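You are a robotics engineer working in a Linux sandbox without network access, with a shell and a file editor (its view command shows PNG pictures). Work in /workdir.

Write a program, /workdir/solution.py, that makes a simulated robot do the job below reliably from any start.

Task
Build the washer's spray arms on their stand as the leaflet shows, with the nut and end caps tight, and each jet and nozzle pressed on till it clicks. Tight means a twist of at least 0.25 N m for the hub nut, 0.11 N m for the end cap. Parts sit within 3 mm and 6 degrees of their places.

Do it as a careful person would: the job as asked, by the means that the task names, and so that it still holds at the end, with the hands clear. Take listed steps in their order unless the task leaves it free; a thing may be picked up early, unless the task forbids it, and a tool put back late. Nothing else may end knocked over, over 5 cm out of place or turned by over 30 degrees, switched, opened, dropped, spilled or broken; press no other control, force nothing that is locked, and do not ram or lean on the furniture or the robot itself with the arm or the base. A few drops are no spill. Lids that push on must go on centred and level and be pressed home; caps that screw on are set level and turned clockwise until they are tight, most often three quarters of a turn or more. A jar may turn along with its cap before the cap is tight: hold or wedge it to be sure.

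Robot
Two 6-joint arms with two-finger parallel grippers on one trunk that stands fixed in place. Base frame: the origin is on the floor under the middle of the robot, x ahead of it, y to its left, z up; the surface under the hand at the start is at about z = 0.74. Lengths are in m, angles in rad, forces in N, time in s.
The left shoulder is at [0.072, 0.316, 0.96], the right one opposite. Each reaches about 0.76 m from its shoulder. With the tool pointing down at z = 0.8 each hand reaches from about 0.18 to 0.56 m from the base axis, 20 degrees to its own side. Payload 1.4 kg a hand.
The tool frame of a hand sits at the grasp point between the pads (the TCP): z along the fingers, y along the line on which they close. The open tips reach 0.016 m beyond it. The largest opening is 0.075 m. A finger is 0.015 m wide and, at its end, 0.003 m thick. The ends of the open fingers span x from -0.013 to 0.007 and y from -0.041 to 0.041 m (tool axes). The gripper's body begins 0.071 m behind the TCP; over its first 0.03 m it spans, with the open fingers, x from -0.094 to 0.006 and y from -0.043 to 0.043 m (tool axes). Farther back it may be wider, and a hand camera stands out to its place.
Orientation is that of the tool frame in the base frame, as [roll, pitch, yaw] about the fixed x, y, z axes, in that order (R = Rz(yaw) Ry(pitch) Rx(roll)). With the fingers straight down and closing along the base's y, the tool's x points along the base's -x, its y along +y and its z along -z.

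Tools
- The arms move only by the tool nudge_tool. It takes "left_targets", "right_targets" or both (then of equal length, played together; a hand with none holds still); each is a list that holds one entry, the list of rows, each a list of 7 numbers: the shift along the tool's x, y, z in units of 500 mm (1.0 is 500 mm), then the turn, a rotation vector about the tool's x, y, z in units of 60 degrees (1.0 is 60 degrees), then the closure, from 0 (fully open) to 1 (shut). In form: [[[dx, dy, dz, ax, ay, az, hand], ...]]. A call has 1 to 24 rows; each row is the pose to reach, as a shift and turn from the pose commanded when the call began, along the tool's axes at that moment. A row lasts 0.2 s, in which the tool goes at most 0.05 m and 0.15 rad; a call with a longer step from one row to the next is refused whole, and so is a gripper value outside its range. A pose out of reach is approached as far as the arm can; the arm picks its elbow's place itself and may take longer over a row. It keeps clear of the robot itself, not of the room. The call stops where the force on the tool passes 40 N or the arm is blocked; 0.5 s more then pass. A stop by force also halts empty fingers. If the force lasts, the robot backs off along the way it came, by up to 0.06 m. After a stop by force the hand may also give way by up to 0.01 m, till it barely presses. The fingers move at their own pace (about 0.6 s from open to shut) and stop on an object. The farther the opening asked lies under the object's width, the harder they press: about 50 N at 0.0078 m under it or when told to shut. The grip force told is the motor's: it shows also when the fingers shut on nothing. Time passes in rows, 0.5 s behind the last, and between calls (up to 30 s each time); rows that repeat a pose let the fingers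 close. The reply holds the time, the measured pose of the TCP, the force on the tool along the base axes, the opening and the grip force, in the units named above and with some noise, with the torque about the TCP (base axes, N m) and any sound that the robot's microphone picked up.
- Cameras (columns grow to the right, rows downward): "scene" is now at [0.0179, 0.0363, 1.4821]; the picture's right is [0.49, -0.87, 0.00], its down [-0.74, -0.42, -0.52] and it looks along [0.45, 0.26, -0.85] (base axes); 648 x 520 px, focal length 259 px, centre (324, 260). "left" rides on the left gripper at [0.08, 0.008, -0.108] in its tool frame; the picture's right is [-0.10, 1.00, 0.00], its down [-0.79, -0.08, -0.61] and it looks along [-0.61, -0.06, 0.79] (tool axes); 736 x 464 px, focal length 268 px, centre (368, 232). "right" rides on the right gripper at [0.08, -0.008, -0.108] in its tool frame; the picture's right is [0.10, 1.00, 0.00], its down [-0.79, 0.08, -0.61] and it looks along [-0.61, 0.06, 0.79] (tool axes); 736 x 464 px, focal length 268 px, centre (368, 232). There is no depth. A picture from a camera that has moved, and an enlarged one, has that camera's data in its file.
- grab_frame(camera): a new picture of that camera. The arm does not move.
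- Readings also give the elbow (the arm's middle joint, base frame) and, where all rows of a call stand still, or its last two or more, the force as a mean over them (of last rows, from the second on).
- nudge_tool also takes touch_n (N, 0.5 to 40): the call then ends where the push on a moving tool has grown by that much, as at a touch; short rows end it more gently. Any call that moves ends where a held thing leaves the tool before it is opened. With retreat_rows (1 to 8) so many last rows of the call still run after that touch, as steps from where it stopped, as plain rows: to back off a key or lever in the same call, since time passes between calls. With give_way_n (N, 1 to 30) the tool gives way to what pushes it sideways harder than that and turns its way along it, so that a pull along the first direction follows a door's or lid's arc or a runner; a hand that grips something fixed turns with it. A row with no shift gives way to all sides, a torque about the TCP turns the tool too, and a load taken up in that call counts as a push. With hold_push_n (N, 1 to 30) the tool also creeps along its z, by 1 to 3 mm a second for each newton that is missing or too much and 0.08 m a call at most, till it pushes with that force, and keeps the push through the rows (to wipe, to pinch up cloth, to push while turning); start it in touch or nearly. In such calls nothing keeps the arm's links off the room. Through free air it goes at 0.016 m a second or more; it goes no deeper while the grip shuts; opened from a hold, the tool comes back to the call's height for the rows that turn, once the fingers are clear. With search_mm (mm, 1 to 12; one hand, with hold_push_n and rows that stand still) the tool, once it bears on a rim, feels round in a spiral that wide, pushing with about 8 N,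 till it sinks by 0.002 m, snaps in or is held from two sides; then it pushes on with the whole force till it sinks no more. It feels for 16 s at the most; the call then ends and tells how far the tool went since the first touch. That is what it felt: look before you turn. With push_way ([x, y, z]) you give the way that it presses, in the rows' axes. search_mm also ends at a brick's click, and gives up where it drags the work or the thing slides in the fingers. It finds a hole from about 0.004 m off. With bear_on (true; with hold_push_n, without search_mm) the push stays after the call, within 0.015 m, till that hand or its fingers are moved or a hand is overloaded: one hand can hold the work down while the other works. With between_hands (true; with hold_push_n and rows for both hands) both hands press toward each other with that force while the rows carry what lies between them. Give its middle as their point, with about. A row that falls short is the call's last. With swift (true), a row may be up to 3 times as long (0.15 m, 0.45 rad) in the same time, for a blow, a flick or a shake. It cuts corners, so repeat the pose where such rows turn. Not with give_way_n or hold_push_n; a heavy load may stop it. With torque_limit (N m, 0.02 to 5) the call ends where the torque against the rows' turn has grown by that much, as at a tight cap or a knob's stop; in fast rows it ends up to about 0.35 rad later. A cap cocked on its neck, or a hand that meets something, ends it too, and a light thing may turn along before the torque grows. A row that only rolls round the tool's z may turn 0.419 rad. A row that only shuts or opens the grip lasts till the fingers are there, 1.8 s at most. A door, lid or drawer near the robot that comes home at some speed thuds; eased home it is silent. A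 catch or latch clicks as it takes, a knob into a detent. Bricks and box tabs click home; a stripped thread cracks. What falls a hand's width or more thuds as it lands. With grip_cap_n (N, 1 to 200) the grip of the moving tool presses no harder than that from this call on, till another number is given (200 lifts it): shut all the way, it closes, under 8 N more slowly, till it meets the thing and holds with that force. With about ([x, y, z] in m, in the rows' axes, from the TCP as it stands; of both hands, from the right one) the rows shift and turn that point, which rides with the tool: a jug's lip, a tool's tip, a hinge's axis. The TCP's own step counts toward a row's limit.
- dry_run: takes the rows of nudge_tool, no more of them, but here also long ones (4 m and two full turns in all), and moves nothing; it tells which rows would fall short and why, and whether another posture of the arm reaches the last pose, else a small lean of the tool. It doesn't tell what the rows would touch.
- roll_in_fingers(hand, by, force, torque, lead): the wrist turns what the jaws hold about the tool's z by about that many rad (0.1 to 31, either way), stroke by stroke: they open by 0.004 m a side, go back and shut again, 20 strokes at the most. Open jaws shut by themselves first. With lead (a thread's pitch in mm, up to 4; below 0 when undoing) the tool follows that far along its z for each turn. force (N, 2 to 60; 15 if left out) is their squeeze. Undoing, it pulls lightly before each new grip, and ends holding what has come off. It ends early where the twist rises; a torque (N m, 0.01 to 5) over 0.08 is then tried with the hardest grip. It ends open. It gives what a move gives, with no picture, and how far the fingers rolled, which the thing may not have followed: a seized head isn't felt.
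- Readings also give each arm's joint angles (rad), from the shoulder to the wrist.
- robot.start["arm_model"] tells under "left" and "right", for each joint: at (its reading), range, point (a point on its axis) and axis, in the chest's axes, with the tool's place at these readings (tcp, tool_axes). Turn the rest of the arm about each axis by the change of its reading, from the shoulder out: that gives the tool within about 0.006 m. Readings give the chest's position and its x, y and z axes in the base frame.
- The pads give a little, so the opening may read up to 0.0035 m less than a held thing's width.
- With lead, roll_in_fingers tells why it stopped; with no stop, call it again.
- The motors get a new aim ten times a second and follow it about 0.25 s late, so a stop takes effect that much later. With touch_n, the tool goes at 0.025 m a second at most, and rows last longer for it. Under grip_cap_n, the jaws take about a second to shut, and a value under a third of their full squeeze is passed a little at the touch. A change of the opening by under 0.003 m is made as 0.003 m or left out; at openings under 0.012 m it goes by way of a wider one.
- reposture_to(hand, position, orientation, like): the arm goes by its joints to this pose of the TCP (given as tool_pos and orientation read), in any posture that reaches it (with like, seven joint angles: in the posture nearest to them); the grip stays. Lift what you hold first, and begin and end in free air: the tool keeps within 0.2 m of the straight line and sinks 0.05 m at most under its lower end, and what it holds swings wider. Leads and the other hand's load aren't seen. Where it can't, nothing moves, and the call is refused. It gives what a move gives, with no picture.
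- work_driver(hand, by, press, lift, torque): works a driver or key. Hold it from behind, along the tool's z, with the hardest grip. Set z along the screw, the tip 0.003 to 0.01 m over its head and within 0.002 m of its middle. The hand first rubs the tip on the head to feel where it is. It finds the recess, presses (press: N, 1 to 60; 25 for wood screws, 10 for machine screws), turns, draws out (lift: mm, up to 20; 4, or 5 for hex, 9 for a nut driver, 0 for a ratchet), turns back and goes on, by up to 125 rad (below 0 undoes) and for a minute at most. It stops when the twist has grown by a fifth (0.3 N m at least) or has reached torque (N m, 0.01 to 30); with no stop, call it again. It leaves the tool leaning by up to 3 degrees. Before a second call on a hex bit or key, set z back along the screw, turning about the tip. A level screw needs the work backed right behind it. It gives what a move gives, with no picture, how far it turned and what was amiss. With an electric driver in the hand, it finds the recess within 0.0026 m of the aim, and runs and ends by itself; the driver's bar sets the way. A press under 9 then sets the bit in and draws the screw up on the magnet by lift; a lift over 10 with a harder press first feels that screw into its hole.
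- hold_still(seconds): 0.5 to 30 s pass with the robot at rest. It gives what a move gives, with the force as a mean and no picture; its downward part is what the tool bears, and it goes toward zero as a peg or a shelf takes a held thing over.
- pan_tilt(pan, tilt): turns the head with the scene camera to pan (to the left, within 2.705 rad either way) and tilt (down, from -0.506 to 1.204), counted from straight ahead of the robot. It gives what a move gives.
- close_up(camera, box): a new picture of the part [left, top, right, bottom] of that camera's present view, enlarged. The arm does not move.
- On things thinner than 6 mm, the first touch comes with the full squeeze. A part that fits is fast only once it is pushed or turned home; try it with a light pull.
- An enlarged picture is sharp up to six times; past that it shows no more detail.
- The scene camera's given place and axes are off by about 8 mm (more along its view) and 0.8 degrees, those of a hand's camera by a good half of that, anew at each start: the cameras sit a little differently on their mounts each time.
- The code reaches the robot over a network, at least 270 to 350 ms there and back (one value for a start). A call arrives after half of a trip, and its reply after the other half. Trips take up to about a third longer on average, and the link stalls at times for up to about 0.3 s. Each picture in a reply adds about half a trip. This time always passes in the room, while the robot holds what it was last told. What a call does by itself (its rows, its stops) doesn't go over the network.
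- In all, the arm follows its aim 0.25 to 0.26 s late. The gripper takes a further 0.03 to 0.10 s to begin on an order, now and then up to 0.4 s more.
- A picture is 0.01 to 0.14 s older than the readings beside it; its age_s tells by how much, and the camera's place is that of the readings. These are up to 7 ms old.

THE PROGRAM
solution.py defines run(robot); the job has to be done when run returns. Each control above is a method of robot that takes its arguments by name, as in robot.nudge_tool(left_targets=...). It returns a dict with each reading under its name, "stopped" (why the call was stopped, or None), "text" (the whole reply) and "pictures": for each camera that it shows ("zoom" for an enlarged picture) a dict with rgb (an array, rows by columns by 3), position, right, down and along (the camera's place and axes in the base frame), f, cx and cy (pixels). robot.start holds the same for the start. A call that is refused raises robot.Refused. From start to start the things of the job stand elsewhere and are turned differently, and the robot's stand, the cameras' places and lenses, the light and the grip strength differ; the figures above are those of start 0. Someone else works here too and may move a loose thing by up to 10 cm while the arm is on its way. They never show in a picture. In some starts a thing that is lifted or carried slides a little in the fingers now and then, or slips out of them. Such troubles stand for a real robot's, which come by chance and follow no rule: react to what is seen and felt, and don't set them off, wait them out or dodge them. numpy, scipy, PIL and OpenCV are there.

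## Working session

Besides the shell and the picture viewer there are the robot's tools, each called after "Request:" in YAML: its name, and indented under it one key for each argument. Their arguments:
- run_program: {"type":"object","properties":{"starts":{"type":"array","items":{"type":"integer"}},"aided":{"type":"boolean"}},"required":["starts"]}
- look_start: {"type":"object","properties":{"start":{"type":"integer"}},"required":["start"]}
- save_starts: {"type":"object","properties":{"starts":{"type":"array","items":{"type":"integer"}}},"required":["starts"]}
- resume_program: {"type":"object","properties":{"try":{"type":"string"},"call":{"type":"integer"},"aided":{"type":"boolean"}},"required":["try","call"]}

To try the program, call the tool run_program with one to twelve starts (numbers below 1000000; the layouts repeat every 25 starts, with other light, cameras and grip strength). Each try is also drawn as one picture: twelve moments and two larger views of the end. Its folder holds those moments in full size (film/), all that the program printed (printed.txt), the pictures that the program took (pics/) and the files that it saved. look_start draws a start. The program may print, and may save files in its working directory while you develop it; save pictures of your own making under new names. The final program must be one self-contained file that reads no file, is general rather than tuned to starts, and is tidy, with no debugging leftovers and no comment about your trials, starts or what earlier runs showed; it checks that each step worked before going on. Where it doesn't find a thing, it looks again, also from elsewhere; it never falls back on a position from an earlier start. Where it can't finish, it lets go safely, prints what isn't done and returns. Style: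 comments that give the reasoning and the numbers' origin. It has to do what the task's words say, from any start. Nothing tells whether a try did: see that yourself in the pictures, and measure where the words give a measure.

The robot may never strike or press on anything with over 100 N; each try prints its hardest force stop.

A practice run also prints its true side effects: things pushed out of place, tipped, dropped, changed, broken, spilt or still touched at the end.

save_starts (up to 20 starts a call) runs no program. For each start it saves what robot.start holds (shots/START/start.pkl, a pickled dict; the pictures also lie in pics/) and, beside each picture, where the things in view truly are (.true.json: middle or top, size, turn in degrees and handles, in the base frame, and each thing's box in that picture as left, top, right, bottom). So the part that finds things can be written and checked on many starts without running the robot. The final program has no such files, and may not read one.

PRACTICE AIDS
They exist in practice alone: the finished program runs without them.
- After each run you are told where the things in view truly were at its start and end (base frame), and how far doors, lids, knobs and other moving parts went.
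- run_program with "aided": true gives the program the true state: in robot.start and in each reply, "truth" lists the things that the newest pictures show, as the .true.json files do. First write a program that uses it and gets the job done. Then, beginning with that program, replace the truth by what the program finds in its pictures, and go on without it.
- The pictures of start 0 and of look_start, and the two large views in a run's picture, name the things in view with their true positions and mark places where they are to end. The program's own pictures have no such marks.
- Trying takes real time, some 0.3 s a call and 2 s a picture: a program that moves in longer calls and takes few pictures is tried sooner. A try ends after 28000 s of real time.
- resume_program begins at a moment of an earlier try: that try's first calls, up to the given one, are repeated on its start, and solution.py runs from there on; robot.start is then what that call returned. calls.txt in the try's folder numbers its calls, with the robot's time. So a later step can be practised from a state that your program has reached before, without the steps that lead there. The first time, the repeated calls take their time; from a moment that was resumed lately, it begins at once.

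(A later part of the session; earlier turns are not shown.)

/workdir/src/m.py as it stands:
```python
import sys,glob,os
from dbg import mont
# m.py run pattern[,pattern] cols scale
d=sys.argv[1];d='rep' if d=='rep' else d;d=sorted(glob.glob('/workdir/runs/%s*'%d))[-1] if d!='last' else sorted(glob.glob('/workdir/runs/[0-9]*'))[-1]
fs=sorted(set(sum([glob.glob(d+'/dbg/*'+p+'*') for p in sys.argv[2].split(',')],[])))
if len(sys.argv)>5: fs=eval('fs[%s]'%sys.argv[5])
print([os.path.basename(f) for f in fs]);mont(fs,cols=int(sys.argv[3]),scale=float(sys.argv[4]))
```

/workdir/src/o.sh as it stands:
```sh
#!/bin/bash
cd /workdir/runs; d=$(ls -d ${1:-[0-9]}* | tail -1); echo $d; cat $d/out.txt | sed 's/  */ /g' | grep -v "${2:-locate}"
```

View /workdir/pics/a.png

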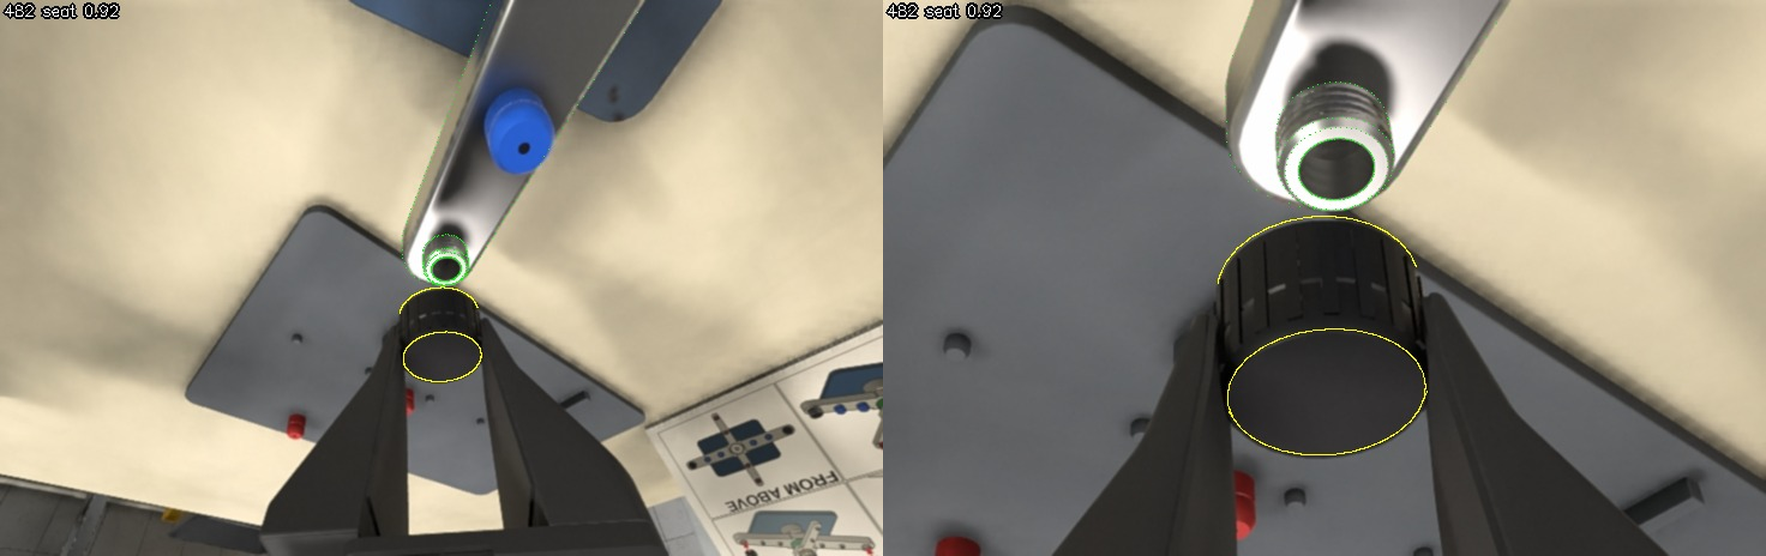

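Request:
resume_program:
  try: "022_start1"
  call: 556
  aided: true

```text
start 1: the program ran to its end; ended at 1501 s after 224 calls; force stops 0; side effects: none; picture: runs/023_start1/film.png
truly, at the start (base frame, m): arm stand middle [0.458, 0.048, 0.802], turned 108.0 degrees; bearing ring middle [0.542, 0.449, 0.752], turned -14.0 degrees; wash arm middle [0.545, 0.29, 0.772], turned 0.0 degrees; arm spacer middle [0.718, -0.311, 0.757], turned 24.0 degrees; rinse arm middle [0.545, -0.17, 0.768], turned 0.0 degrees; thrust washer middle [0.505, -0.3, 0.76], turned -90.0 degrees; hub nut middle [0.38, -0.277, 0.758], turned 39.0 degrees; end cap middle [0.41, 0.42, 0.757], turned -90.0 degrees; end cap middle [0.46, 0.4, 0.757], turned -141.0 degrees; wash jet middle [0.333, 0.431, 0.749], turned 56.0 degrees; wash jet middle [0.47, 0.355, 0.757], turned -90.0 degrees; wash jet middle [0.674, 0.444, 0.757], turned -60.0 degrees; rinse nozzle middle [0.458, -0.324, 0.757], turned -103.0 degrees; rinse nozzle middle [0.507, -0.097, 0.749], turned 66.0 degrees; rinse nozzle middle [0.51, -0.238, 0.757], turned -84.0 degrees; rinse nozzle middle [0.673, -0.251, 0.757], turned -102.0 degrees
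truly, at the end (base frame, m): arm stand middle [0.364, 0.059, 0.802], turned 109.0 degrees; bearing ring middle [0.364, 0.06, 0.784], turned -77.0 degrees; wash arm middle [0.364, 0.059, 0.804], turned -74.0 degrees; arm spacer middle [0.363, 0.059, 0.818], turned 96.0 degrees; rinse arm middle [0.364, 0.059, 0.838], turned 16.0 degrees; thrust washer middle [0.364, 0.058, 0.843], turned -58.0 degrees; hub nut middle [0.364, 0.059, 0.855], turned 158.0 degrees; end cap middle [0.406, -0.087, 0.818], turned 169.0 degrees; wash jet middle [0.379, 0.009, 0.818], turned -166.0 degrees; wash jet middle [0.391, -0.035, 0.818], turned 152.0 degrees; rinse nozzle middle [0.305, 0.042, 0.851], turned -37.0 degrees; rinse nozzle middle [0.478, 0.092, 0.851], turned 59.0 degrees; rinse nozzle middle [0.275, -0.147, 0.748], turned 43.0 degrees; rinse nozzle middle [0.673, -0.251, 0.757], turned -102.0 degrees; spray arm nozzle board middle [0.545, -0.245, 0.752], turned -90.0 degrees; spray arm jet board middle [0.545, 0.365, 0.748], turned -90.0 degrees
```

```bash
cd /workdir/src; ./o.sh 023 'locate' | cut -c1-220; python m.py 023 '*' 6 0.42
```

```text
023_start1
 inspect end cap 0.87 [-2.9 2.2 1.8] [-0.0211 -0.0106 0.9997] ground 0.7495
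 plan end cap 3.8 left tilts [16, 15] roomy 1 1 to None
 hover end cap 0.88 [ 0.6 -0.9 -0.8 -0.3 -0.1 0.1]
 settle [ 2.4 3.1 0. 0.3 -0.8 0. ] [ 0. 0. -0.58 0. 0. 3.08]
 settled [-0.8 -0.1 0. -0.7 -0.5 0. ] high 9.0
 dip 9.0 -> [2.8 0.6 2.1] [-6.0, -1.2, 3.0]
 dip 2.1 -> [2.4 0.4 0.3] [-5.9, -0.1, 2.4]
 shut 0.0265 51.5 [ 2.6 0.4 0.2 0.9 0.3 -3.4]
 grip end cap 0.85 0.88 change [ 0. -0.5 1.5 0.1 0.5 -0. ] middle [ 2.3 -0.5 13.5] sd [0.1 0.1 0.1 0.2 0.1 1.1] width 0.0265
 guide [0.82, 0.81, 0.79] [0.3, 0.91] [ 1. 2.1 -1.6 0.2 0.2 -0.3] sd [0.5 0.2 0.9 0.3 0.2 0.2]
 grip end cap 0.76 0.86 change [ 0.1 0.2 -0.2 0.2 -0. -0.2] middle [ 2.4 -0.2 13.3] sd [0.1 0.1 0.1 0.2 0.2 1.2] width 0.0265
 settle [ 1.3 -2.6 0. -0.8 -0.9 0. ] [ 0. 0. -0.82 0. 0. -0.79]
 settled [-0.7 -0.5 0. -0.2 -0.5 0. ] high 3.4
 guide [0.48, 0.41, 0.38] [0.93] [-2. -1.9 0.4 -0.1 0. -0.4] sd [0.3 0.1 0.6 0.3 0.2 0.1]
 settle [-2.8 -2.3 0. -0.4 -0.5 0. ] [ 0. 0. 0. 0. 0. -4.05]
 settle [-2.6 2.7 0. 0.8 -0.9 0. ] [0. 0. 1.11 0. 0. 0. ]
 settle [-1. 0.8 0. 0.5 -1.1 0. ] [0. 0. 0.37 0. 0. 0. ]
 settled [-0. -0.4 0. 0.5 -1.1 0. ] high -1.7
=== checkpoint over end cap call 581 t 1120
 dip 7.3 -> [-0.3 0.7 6.8] [1.1, -1.2, 5.2]
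 dip 6.8 -> [-0.2 0.9 6.3] [-4.0, 4.2, 5.3]
sunk [-0.1 0.8 6. -0.3 1.2 5.1] [-4.0, 4.2, 5.3] 0.0265 [([0.412, -0.085, 0.824], 172.0, 0, [0.815, 0.834])] [([0.395, -0.033, 0.818], 154.0, 0, [0.809, 0.827])]
relaxed [-0. 0.7 7. -0.4 1.1 5.1] [-3.1, 4.5, 0.2] 0.0265 [([0.412, -0.085, 0.824], 172.0, 0, [0.815, 0.834])] [([0.395, -0.033, 0.818], 154.0, 0, [0.809, 0.827])]
 guide [0.29, 0.29, 0.25] [0.94] [-0.2 0.4 0.1 0.2 0.2 0.4] sd [0.3 0.4 0.9 0.4 0.6 0.1]
 mounted end cap 0.8 0.79 [ 0.4 0.3 7.9 -1.1 1.1 -0.3] [0.19 0.22 0.23 0.25 0.25 0.29 0.37 0.47 0.67 0.78 0.77 0.74 0.52 0.35 0.25 0.12 0.1 ]
[([0.395, -0.033, 0.818], 154.0, 0, [0.809, 0.827])] [([0.412, -0.085, 0.824], 172.0, 0, [0.815, 0.834])]
=== checkpoint end cap call 590 t 1130
TIGHTEN right 234.99999999999997
 guide [0.58, 0.56, 0.49] [0.72, 0.71, 0.73] [ 1.5 -3.7 0.2 -0.7 0.2 -0.2] sd [0.1 0.1 0.2 0.2 0.4 0.1]
 mounted end cap 0.79 0.69 [-0.1 0.5 7.6 -1.5 -1. -0. ] [0.36 0.41 0.42 0.54 0.52 0.53 0.68 0.76 0.77 0.78 0.76 0.73 0.62 0.45 0.34 0.27 0.23]
 dip -3.0 -> [-0.9 -0.5 -0.2] [8.8, 5.1, -1.0]
 settled [ 0.8 0.4 0. 0.1 -0. 0. ] high -0.2
back [-0.8 -0.5 -0.2 -0. 0.1 88.3] lag [ 0.2 -2.2 0.6 -1.2 1.6 -1.3] [8.8, 5.1, -1.0] [0.04, 0.17, -0.11] 0.0478
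shut [ 1.1 0.8 0.4 -0.1 -0.6 88.4] lag [ 0.2 -2.1 0.4 -0.5 1.6 -1.1] [8.5, 5.2, 0.3] [-0.04, 0.11, -0.11] 0.0268
turned [ -1.6 3.4 -1.3 0.1 -0.1 -88.6] lag [-0.8 -1.8 -0.2 0.1 -0.6 0.8] [8.6, 5.3, -0.2] [-0.28, 0.02, 0.11] 0.0268
[([0.411, -0.085, 0.823], -4.0, 0, [0.814, 0.833])] [([0.364, 0.059, 0.802], 109.0, 0, [0.74, 0.863])]
 dip -3.1 -> [-0.9 -0.9 -0.3] [6.2, 4.4, -0.9]
 settled [ 0.8 0.9 0. -0.3 0.1 0. ] high -0.3
back [-0.9 -1. -1.3 0.2 -0.3 88.3] lag [ 0.4 -1.9 -0.1 -0.6 -0.4 -1.1] [6.2, 4.4, -0.9] [-0.14, 0.03, -0.05] 0.0478
shut [-0.3 -0.6 -1.5 0.2 -0.4 88.4] lag [ 0.4 -1.9 -0. -0.4 -0.3 -1. ] [5.2, 2.5, 0.7] [-0.06, -0.03, -0.03] 0.0268
turned [ -2.9 4.3 -2.3 -0.3 -0.5 -88.5] lag [-0.9 -1.5 -0.2 -0.5 0.8 0.7] [7.9, 5.1, 0.2] [-0.03, -0.01, 0.11] 0.0265
[([0.41, -0.085, 0.822], 180.0, 0, [0.813, 0.832])] [([0.364, 0.059, 0.802], 109.0, 0, [0.74, 0.863])]
 dip -4.2 -> [-2.2 2. -2.2] [5.4, 3.8, -1.5]
 settle [ 1.5 -2.5 0. -0.8 -0.1 0. ] [0. 0. 0. 0. 0.91 0. ]
 settle [ 1.5 -2.5 0. -0.7 -0.1 0. ] [0. 0. 0. 0. 0.89 0. ]
 settled [-0. -0.1 0. -0. 0.4 0. ] high -0.8
back [-0.3 -0. -2.7 -0.3 -0.2 88.7] lag [ 0.2 -2.1 0.2 -0.6 1.8 -1. ] [6.9, 4.4, -1.2] [0.08, 0.17, -0.08] 0.0476
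shut [-0.2 -0.1 -2.2 -0.3 -0.2 88.7] lag [ 0.2 -2. 0.1 -0.6 1.8 -1. ] [7.5, 4.2, 0.6] [-0.01, 0.11, -0.09] 0.0265
turned [ -1.8 3.9 -3.2 0.5 0.9 -88. ] lag [-0.6 -1.7 -0.3 -0.1 -0.2 1.4] [6.5, 3.3, 0.0] [0.07, -0.19, 0.08] 0.0265
[([0.411, -0.085, 0.821], 2.0, 0, [0.812, 0.831])] [([0.364, 0.059, 0.802], 109.0, 0, [0.74, 0.863])]
 dip -4.3 -> [-2.3 0.8 -0.4] [8.7, 4.6, -1.1]
 settle [ 2.1 -0.9 0. -0.6 -0.3 0. ] [ 0. 0. 0. 0. 0.58 -1.73]
 settled [ 0.7 -0.9 0. -0.5 -0.1 0. ] high -0.3
back [-0.7 0.7 -3.1 0.5 -0.2 90.1] lag [ 0.3 -1.8 -0.1 -0.6 2. -1.1] [6.6, 3.4, -1.8] [0.03, 0.15, -0.08] 0.0476
shut [-0.3 0.7 -3.2 0.3 -0.2 90.3] lag [ 0.3 -1.9 0. -0.7 1.9 -1. ] [4.8, 4.0, -0.5] [0.05, 0.11, -0.06] 0.0265
turned [ -1.6 2.5 -4.1 0.1 -0.6 -86.7] lag [-0.8 -1.5 -0.2 -0.3 1.8 0.9] [8.2, 4.0, 1.5] [-0.05, 0.1, 0.12] 0.0265
[([0.41, -0.085, 0.82], -176.0, 0, [0.811, 0.83])] [([0.364, 0.059, 0.802], 109.0, 0, [0.74, 0.863])]
 dip -5.4 -> [-1.9 0.9 -1.5] [6.6, 3.4, -1.9]
 settle [ 1.4 -1.2 0. -0.7 -0.2 0. ] [ 0. 0. 0. 0. 0.56 -0.73]
 settle [ 0.8 -1.5 0. -0.7 -0.1 0. ] [0. 0. 0. 0. 0.53 0. ]
 settled [ 0.4 -1.2 0. -0.6 -0.1 0. ] high 0.3
back [-0.3 1.1 -3.4 0.5 -0.4 89.2] lag [ 0.3 -2. 0.1 -0.7 1.9 -1.1] [5.3, 3.4, -1.5] [0.08, 0.11, -0.05] 0.0476
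shut [-0.6 0.8 -3.3 0.4 -0.4 89.2] lag [ 0.3 -1.9 0. -0.7 1.8 -1.1] [6.6, 4.0, -0.1] [0.05, 0.13, -0.05] 0.0268
turned [ -1.4 2.8 -4.2 0. -0.4 -87.6] lag [-0.8 -1.6 -0.2 -0.3 1.9 1. ] [8.2, 5.5, 0.0] [-0.02, 0.09, 0.09] 0.0265
[([0.411, -0.085, 0.819], 6.0, 0, [0.81, 0.829])] [([0.364, 0.059, 0.802], 109.0, 0, [0.74, 0.863])]
 dip -5.1 -> [-1.4 1. -1.1] [7.0, 4.1, -1.7]
 settle [ 1.1 -1.2 0. -0.7 -0.2 0. ] [ 0. 0. 0. 0. 0.51 -0.38]
 settle [ 0.9 -1.4 0. -0.7 -0.1 0. ] [0. 0. 0. 0. 0.54 0. ]
 settled [ 0.6 -1. 0. -0.6 -0. 0. ] high 0.3
back [-0.5 0.9 -4.3 0.5 -0.5 88.8] lag [ 0.3 -1.9 0.1 -0.7 1.8 -1.1] [6.7, 4.4, -1.5] [0.04, 0.13, -0.09] 0.0476
shut [-0.7 0.8 -4.3 0.5 -0.5 88.8] lag [ 0.3 -1.9 -0. -0.6 1.8 -1.1] [7.1, 5.1, 0.0] [0.01, 0.2, -0.1] 0.0268
turned [ -1.2 2.6 -5.7 0. -0.5 -87.8] lag [-0.8 -1.6 -0.2 -0.1 2. 1.3] [5.4, 4.4, 0.7] [0.23, -0.06, 0.18] 0.0268
[([0.411, -0.085, 0.819], -171.0, 0, [0.809, 0.828])] [([0.364, 0.059, 0.802], 109.0, 0, [0.74, 0.863])]
 dip -4.7 -> [-2.2 0.3 -0. ] [7.8, 4.5, -1.3]
 settle [ 2.1 -0.3 0. -0.8 -0.1 0. ] [ 0. 0. 0. 0. 0.42 -2.1 ]
 settled [ 0.8 -1.1 0. -0.8 -0. 0. ] high 0.0
back [-0.8 0.9 -5.6 0.6 -0.6 90.4] lag [ 0.4 -1.5 -0.6 -0.2 1.4 -1.1] [4.7, 2.9, -1.5] [0.03, 0.06, -0.09] 0.0476
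shut [-0.7 1. -5.4 0.6 -0.7 90.4] lag [ 0.4 -1.5 -0.6 -0.2 1.4 -1.1] [4.1, 2.4, -0.6] [0.05, 0.09, -0.07] 0.0268
 [658 nudge_tool 1300s] {'torque_limit': 0.25} ['stopped in row 5 (right hand): the torque grew by the amount asked; the commanded pose is now the measured one']
turned [-2. 1.1 -6.2 0.1 -0.3 69.4] lag [-0. 0.1 -0.1 0.1 0.1 -0. ] [0.1, 0.8, 0.5] [-0.04, -0.01, -0.03] 0.0268
[([0.41, -0.085, 0.818], 171.0, 0, [0.809, 0.828])] [([0.364, 0.059, 0.802], 109.0, 0, [0.74, 0.863])]
=== checkpoint stopped end cap call 660 t 1301
more [-2.2 0.8 -6. 0.1 -0.3 68.9] lag [-0.1 0.5 -0.9 0.6 0. 2. ] [-0.5, -1.8, -0.4] [0.07, -0.22, 0.3] 0.0268
[([0.41, -0.085, 0.818], 171.0, 0, [0.809, 0.828])]
more [-2.3 0.3 -6.2 0.1 -0.3 68.1] lag [-0.1 0.8 -1.4 0.8 0.1 3.6] [-5.1, -3.6, 0.8] [0.11, -0.19, 0.55] 0.0268
more [-3.5 0.6 -6.3 0. -0.1 65.7] lag [-0.3 0.8 -1.5 0.6 -0.1 3.6] [-8.3, -7.8, -1.1] [0.15, 0.03, 0.51] 0.0265
more [-4.2 0.9 -6.2 0. -0.1 63.1] lag [-0.3 0.9 -1.6 0.7 0. 3.4] [-8.1, -7.0, 0.1] [0.06, 0.01, 0.48] 0.0265
[([0.408, -0.086, 0.819], 170.0, 0, [0.809, 0.828])]
more [-5. 1. -6.3 0. 0.1 61. ] lag [-0.4 1. -1.8 0.7 -0.1 3.7] [-9.3, -6.8, 0.3] [0.04, -0.04, 0.5] 0.0265
more [-5.5 1.2 -6.2 0. 0. 59.2] lag [-0.5 1.3 -2.3 0.9 -0.1 4.4] [-7.1, -5.8, -0.4] [0.03, 0.09, 0.6] 0.0265
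more [-6. 1.7 -6.3 -0. 0.1 57.1] lag [-0.6 1.3 -2.3 0.9 -0.1 4.7] [-9.1, -6.5, -0.4] [0.15, 0.0, 0.7] 0.0265
[([0.406, -0.087, 0.819], 169.0, 0, [0.809, 0.828])]
more [-6. 2. -6.3 -0. 0.2 55.2] lag [-0.6 1.3 -2.4 0.8 -0.1 5.2] [-9.2, -7.3, -0.7] [0.12, -0.04, 0.77] 0.0265
more [-5.8 2.5 -6.1 -0. 0.2 53.2] lag [-0.7 1.3 -2.3 0.7 -0.2 5.7] [-9.3, -7.7, 0.1] [0.18, 0.0, 0.83] 0.0268
more [-5.8 3.1 -6.2 -0. 0.3 49.9] lag [-0.7 1.1 -2. 0.5 -0.2 4.9] [-10.1, -7.4, 0.1] [0.09, -0.03, 0.72] 0.0268
[([0.406, -0.087, 0.819], 169.0, 0, [0.809, 0.828])]
relaxed [-6. 3.2 -5.6 -0. 0.2 50.1] lag [-0.1 0.1 -0.2 0.2 -0. 0.5] [1.1, 0.4, -0.4] [-0.07, 0.12, 0.11] 0.0268
 guide [0.61, 0.61, 0.53] [0.69, 0.68, 0.48] [-6.8 -0.2 -0.5 0.2 -0. -2. ] sd [0.2 0.2 0.3 0.2 0.4 0.1]
 mounted end cap 0.85 0.7 [-0.5 0.3 2.4 0.1 -0.8 0.2] [0.47 0.68 0.85 0.84 0.85 0.86 0.79 0.62 0.39 0.25 0.16 0.12 0.09 0.07 0.06 0.04 0.05]
[([0.406, -0.087, 0.818], 169.0, 0, [0.809, 0.828])]
=== checkpoint tight end cap call 679 t 1321
 inspect jet 0.99 [ 3.3 1.5 -1.3] [ 0.0039 0.0042 -1. ] ground 0.7387
 plan jet 12.3 left tilts [35, 50] roomy 1 1 to (array([0.32 , 0.431 , 0.7495]), array([0., 1., 0.]))
 hover jet 1.0 [-1.6 0.7 -0.5 -0. 0.1 -0. ]
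 settle [ 3.4 4.8 0. 1.2 -0.5 0. ] [ 0. 0. 0. 0. -0.85 -5.73]
 settle [-1.6 -2.8 0. 1.6 -3.4 0. ] [0. 0. 0. 0. 0.44 3.43]
 settled [-0.6 -0.3 0. 1.3 -1.9 0. ] high 3.4
 dip 3.4 -> [0.4 0.3 0.3] [-0.5, -1.5, 3.2]
 shut 0.0174 52.2 [ 0.7 0.3 0.5 -1.4 1.6 3.3]
 grip jet 0.77 0.73 change [ 0.1 -0.7 0.5 -0.3 -1.5 -0.2] middle [-1.3 -0.6 14.1] sd [0. 0. 0.3 0.7 0.4 1.3] width 0.0174
 grip jet 0.96 0.84 change [-0.4 -0.2 -0.3 -0.2 0.2 -0.2] middle [-1.6 -0.8 13.9] sd [0. 0.3 0.1 0.5 1.4 1.4] width 0.0174
 dip 6.2 -> [-13.6 -4.7 0.1] [1.3, -1.7, 2.9]
 put [-13. -4.7 0.1 -0.2 2.1 0.7]
 inspect jet 0.71 [-13.4 -5.3 4.1] [-0.8513 -0.0033 -0.5246] ground 0.7425
 plan jet 11.8 left tilts [7, 25] roomy 1 1 to (array([0.3264, 0.5336, 0.7495]), array([-0.7071, 0.7071, 0. ]))
 hover jet 0.84 [ 1.3 0.1 -1.4 -0.1 -0.3 0.3]
 settle [ 7.3 6.3 0. 1. -1.1 0.2] [ 0.5 0. -1.6 0. 0. 0.34]
 settle [ 6.1 4.5 0. 0.8 -0.9 0.4] [ 0.31 0. -1.3 0. 0. 0. ]
 settle [-2.9 -0.5 0. 0.4 -0.1 0.5] [ 0.2 0. 0.49 0. 0. -0.3 ]
 settle [ 5. 4.3 0. 0.8 -0.5 -0.7] [ 0.22 0. -1.06 0. 0. 0.95]
 settled [ 5.5 3.2 0. 0.8 -0.6 -0.8] high 3.9
 dip 3.9 -> [-4. -2.2 0.5] [-4.7, -3.8, 3.1]
 shut 0.0169 52.4 [-3.7 -1.8 0.5 -0.6 0.3 0.9]
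 grip jet 0.71 0.55 change [ 0.1 -0.5 4.2 0.1 -4.3 -0.1] middle [-1.2 -0.5 17.5] sd [0.2 0.2 0.4 1.4 0.9 1. ] width 0.0169
 grip jet 0.61 0.5 change [-1. -0.3 0.7 0. 0.3 -0.1] middle [-2.1 -0.8 18.2] sd [0.1 0.1 0.5 1.3 1.3 0.3] width 0.0169
 dip 7.4 -> [-8.4 -6.5 -0.2] [-0.2, -0.1, 3.8]
 put [-7.9 -6.4 -0.4 -0.8 2. -0.5]
 inspect jet 0.81 [-8. -4.8 -0.1] [0.7344 0.6785 0.0162] ground 0.7398
 plan jet 10.3 left tilts [29, 55] roomy 1 1 to (array([0.42, 0.52, 0.74]), array([0., 0., 1.]))
 hover jet 0.85 [-1.6 -1.4 0.4 -0.4 0.8 -0. ]
 settle [11.4 11.9 0. 1.9 -1.4 -0. ] [ 0. 0. -3.42 0. 0. 0.75]
 settle [10.1 9.2 0. 1.6 -0.9 0.6] [ 0. 0. -2.86 0. 0. -0.35]
 settle [ 9.6 9.5 0. 1.4 -1.1 0.1] [ 0. 0. -2.83 0. 0. 0.26]
 settle [ 9.7 9.3 0. 1.4 -1.1 0.2] [ 0. 0. -2.82 0. 0. 0. ]
 settled [ 9. 8.6 0. 1.5 -1.1 0.2] high 6.1
 dip 6.1 -> [-8. -7.6 1.5] [-4.9, -6.0, 3.1]
 dip 1.5 -> [-9.4 -8.7 -1.2] [-7.3, -6.4, 1.7]
 shut 0.0179 51.3 [-8.9 -8.3 -1.5 -1.7 1.1 -0.5]
 grip jet 0.71 0.77 change [ 0.9 -0.2 -1.9 -0. -1.9 0. ] middle [-6.5 -0.2 2.7] sd [0.1 0.1 0.3 1.3 1.2 0.2] width 0.0179
 grip jet 0.52 0.55 change [ 3.9 -0.2 4.5 -0.1 1.1 0.1] middle [-2.7 -0.4 7.3] sd [0.3 0.1 0.1 0.3 0.6 1.7] width 0.0179
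 dip 5.3 -> [-2.6 -3.9 1.8] [-2.4, -2.1, 4.4]
 dip 1.8 -> [-2.7 -4. 1.5] [-2.3, -2.9, 5.2]
 put [-2.7 -4. 1.5 -0.2 0.1 0. ]
 inspect jet 0.95 [-10.5 -5.7 -0. ] [-0.004 -0.0043 1. ] ground 0.7399
 plan jet 4.6 left tilts [5, 5] roomy 1 1 to None
 hover jet 0.94 [ 1.2 0.7 0.4 0.3 -0.3 -0.2]
 settle [ 4.6 6.8 0. 1. -0.6 0. ] [ 0. 0. -1.47 0. 0. 4.37]
 settle [ 4.9 3.5 0. 0.5 -0.5 0. ] [ 0. 0. -1.18 0. 0. 0.61]
 settled [ 1.1 0.4 0. 0.2 -0.2 0. ] high 6.4
 dip 6.4 -> [1.6 1.2 3.3] [-5.3, -4.2, 2.8]
 dip 3.3 -> [ 0. 0.3 -0.8] [-6.6, -4.3, 2.7]
 shut 0.0177 52.4 [ 0.6 0.8 -0.8 -0.1 -0. -4.6]
 grip jet 0.76 0.84 change [-0.2 -0.2 1.9 0.1 0.5 -0.1] middle [-0.4 -0.2 12.2] sd [0.2 0.1 0.3 0.2 0.2 1.4] width 0.0177
 guide [0.69, 0.67, 0.66] [0.92] [ 1.9 2.7 -1.8 -0.4 0.2 0.3] sd [0.1 0.1 0.2 0.3 0.2 0.1]
 grip jet 0.73 0.74 change [ 0. 0. -0.4 0.1 -0.6 0. ] middle [-0.3 -0.1 11.8] sd [0.1 0.2 0.3 0.2 0.2 1.4] width 0.0177
 dip 7.2 -> [-3.1 -5.6 0.9] [-2.2, 1.4, 2.8]
 settle [ 4.5 4.2 0. -0.4 -1.1 0. ] [ 0. 0. 0. 0. -1.59 1.28]
 settled [ 0.4 0.4 0. -1.5 -0.1 0. ] high 3.3
 guide [0.56, 0.48, 0.44] [0.81] [-0.5 -1.1 -1.9 -0.2 -0.2 -0.4] sd [0.1 0.1 0.3 0.3 0.4 0.1]
 settle [ 0.7 -1.7 0. -2. -0.6 0. ] [0. 0. 0. 0. 1.38 5.09]
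 settle [ 0.9 0.4 0. -1. -1.3 0. ] [0. 0. 0. 0. 0. 1.21]
 settled [ 0.3 0.3 0. -0.9 -1.3 0. ] high 5.1
=== checkpoint over jet call 766 t 1483
 dip 12.1 -> [-1. 0.1 3.9] [-4.1, 2.7, 4.5]
 dip 3.9 -> [-1.1 0.1 3.6] [1.3, -1.6, 6.0]
sunk [-1.1 0.3 3.2 1. 1.8 -7.2] [1.3, -1.6, 6.0] 0.0177 [] [([0.379, 0.009, 0.819], -166.0, 2, [0.809, 0.829]), ([0.391, -0.035, 0.818], 152.0, 0, [0.809, 0.827])]
 bear 5 [377.8 9.9 808.8] [-2.3, 3.2, 6.3] 0.0177
 bear 9 [376.9 9.8 807.7] [-6.2, 7.9, 8.2] 0.0177
 bear 13 [377.1 9.1 807. ] [-4.3, 5.5, 14.8] 0.0177
 [773 nudge_tool 1494s] {} ['heard: snap']
 bear 17 [376.3 8.8 805.4] [-4.9, 6.5, 16.2] 0.0177
clicked True
pressed [-2.5 -1. -0.1 1.2 2.2 -7.4] [-4.9, 6.5, 16.2] 0.0177 [] [([0.379, 0.009, 0.818], -166.0, 1, [0.809, 0.827]), ([0.391, -0.035, 0.818], 152.0, 0, [0.809, 0.827])]
relaxed [-2.2 -1.4 2.5 1.1 2.2 -7.4] [-2.1, 2.5, -0.7] 0.0177 [] [([0.379, 0.009, 0.818], -166.0, 1, [0.809, 0.827]), ([0.391, -0.035, 0.818], 152.0, 0, [0.809, 0.827])]
 guide [0.63, 0.59, 0.54] [0.85] [-0.9 -0. -7.4 0.3 0.1 0.1] sd [0.2 0.2 0.7 0.4 0.7 0.1]
 mounted jet 0.79 0.77 [-0.1 1.6 11.2 0. 0.4 -0. ] [0.08 0.08 0.06 0.1 0.12 0.17 0.22 0.22 0.21 0.21 0.23 0.27 0.36 0.41 0.42 0.39 0.31]
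[([0.379, 0.009, 0.818], -166.0, 0, [0.809, 0.827]), ([0.391, -0.035, 0.818], 152.0, 0, [0.809, 0.827])] []
=== checkpoint jet call 780 t 1500
['0560_001_inspect_end_cap_0.87.jpg', '0563_003_hover_end_cap_0.88.jpg', '0570_005_grip_end_cap_0.85.jpg', '0573_007_seat_0.91.jpg', '0573_009_seat_0.91.jpg', '0574_011_grip_end_cap_0.76.jpg', '0578_013_seat_0.93.jpg', '0578_015_seat_0.93.jpg', '0584_017_sunk.jpg', '0586_018_relaxed.jpg', '0590_019_seat_0.94.jpg', '0590_021_seat_0.94.jpg', '0590_023_mounted_end_cap_0.80.jpg', '0597_025_seat_0.73.jpg', '0597_027_seat_0.73.jpg', '0597_029_mounted_end_cap_0.79.jpg', '0604_031_rolled.jpg', '0612_032_rolled.jpg', '0622_033_rolled.jpg', '0631_034_rolled.jpg', '0641_035_rolled.jpg', '0651_036_rolled.jpg', '0660_037_rolled.jpg', '0679_038_seat_0.69.jpg', '0679_040_seat_0.69.jpg', '0679_042_mounted_end_cap_0.85.jpg', '0683_044_inspect_jet_0.99.jpg', '0686_046_hover_jet_1.00.jpg', '0693_048_grip_jet_0.77.jpg', '0695_050_grip_jet_0.96.jpg', '0701_052_inspect_jet_0.71.jpg', '0704_054_hover_jet_0.84.jpg', '0713_056_grip_jet_0.71.jpg', '0715_058_grip_jet_0.61.jpg', '0721_060_inspect_jet_0.81.jpg', '0724_062_hover_jet_0.85.jpg', '0734_064_grip_jet_0.71.jpg', '0737_066_grip_jet_0.52.jpg', '0744_068_inspect_jet_0.95.jpg', '0747_070_hover_jet_0.94.jpg', '0755_072_grip_jet_0.76.jpg', '0758_074_seat_0.92.jpg', '0758_076_seat_0.92.jpg', '0759_078_grip_jet_0.73.jpg', '0764_080_seat_0.81.jpg', '0764_082_seat_0.81.jpg', '0769_084_sunk.jpg', '0774_085_pressed.jpg', '0776_086_relaxed.jpg', '0780_087_seat_0.85.jpg', '0780_089_seat_0.85.jpg', '0780_091_mounted_jet_0.79.jpg']
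```

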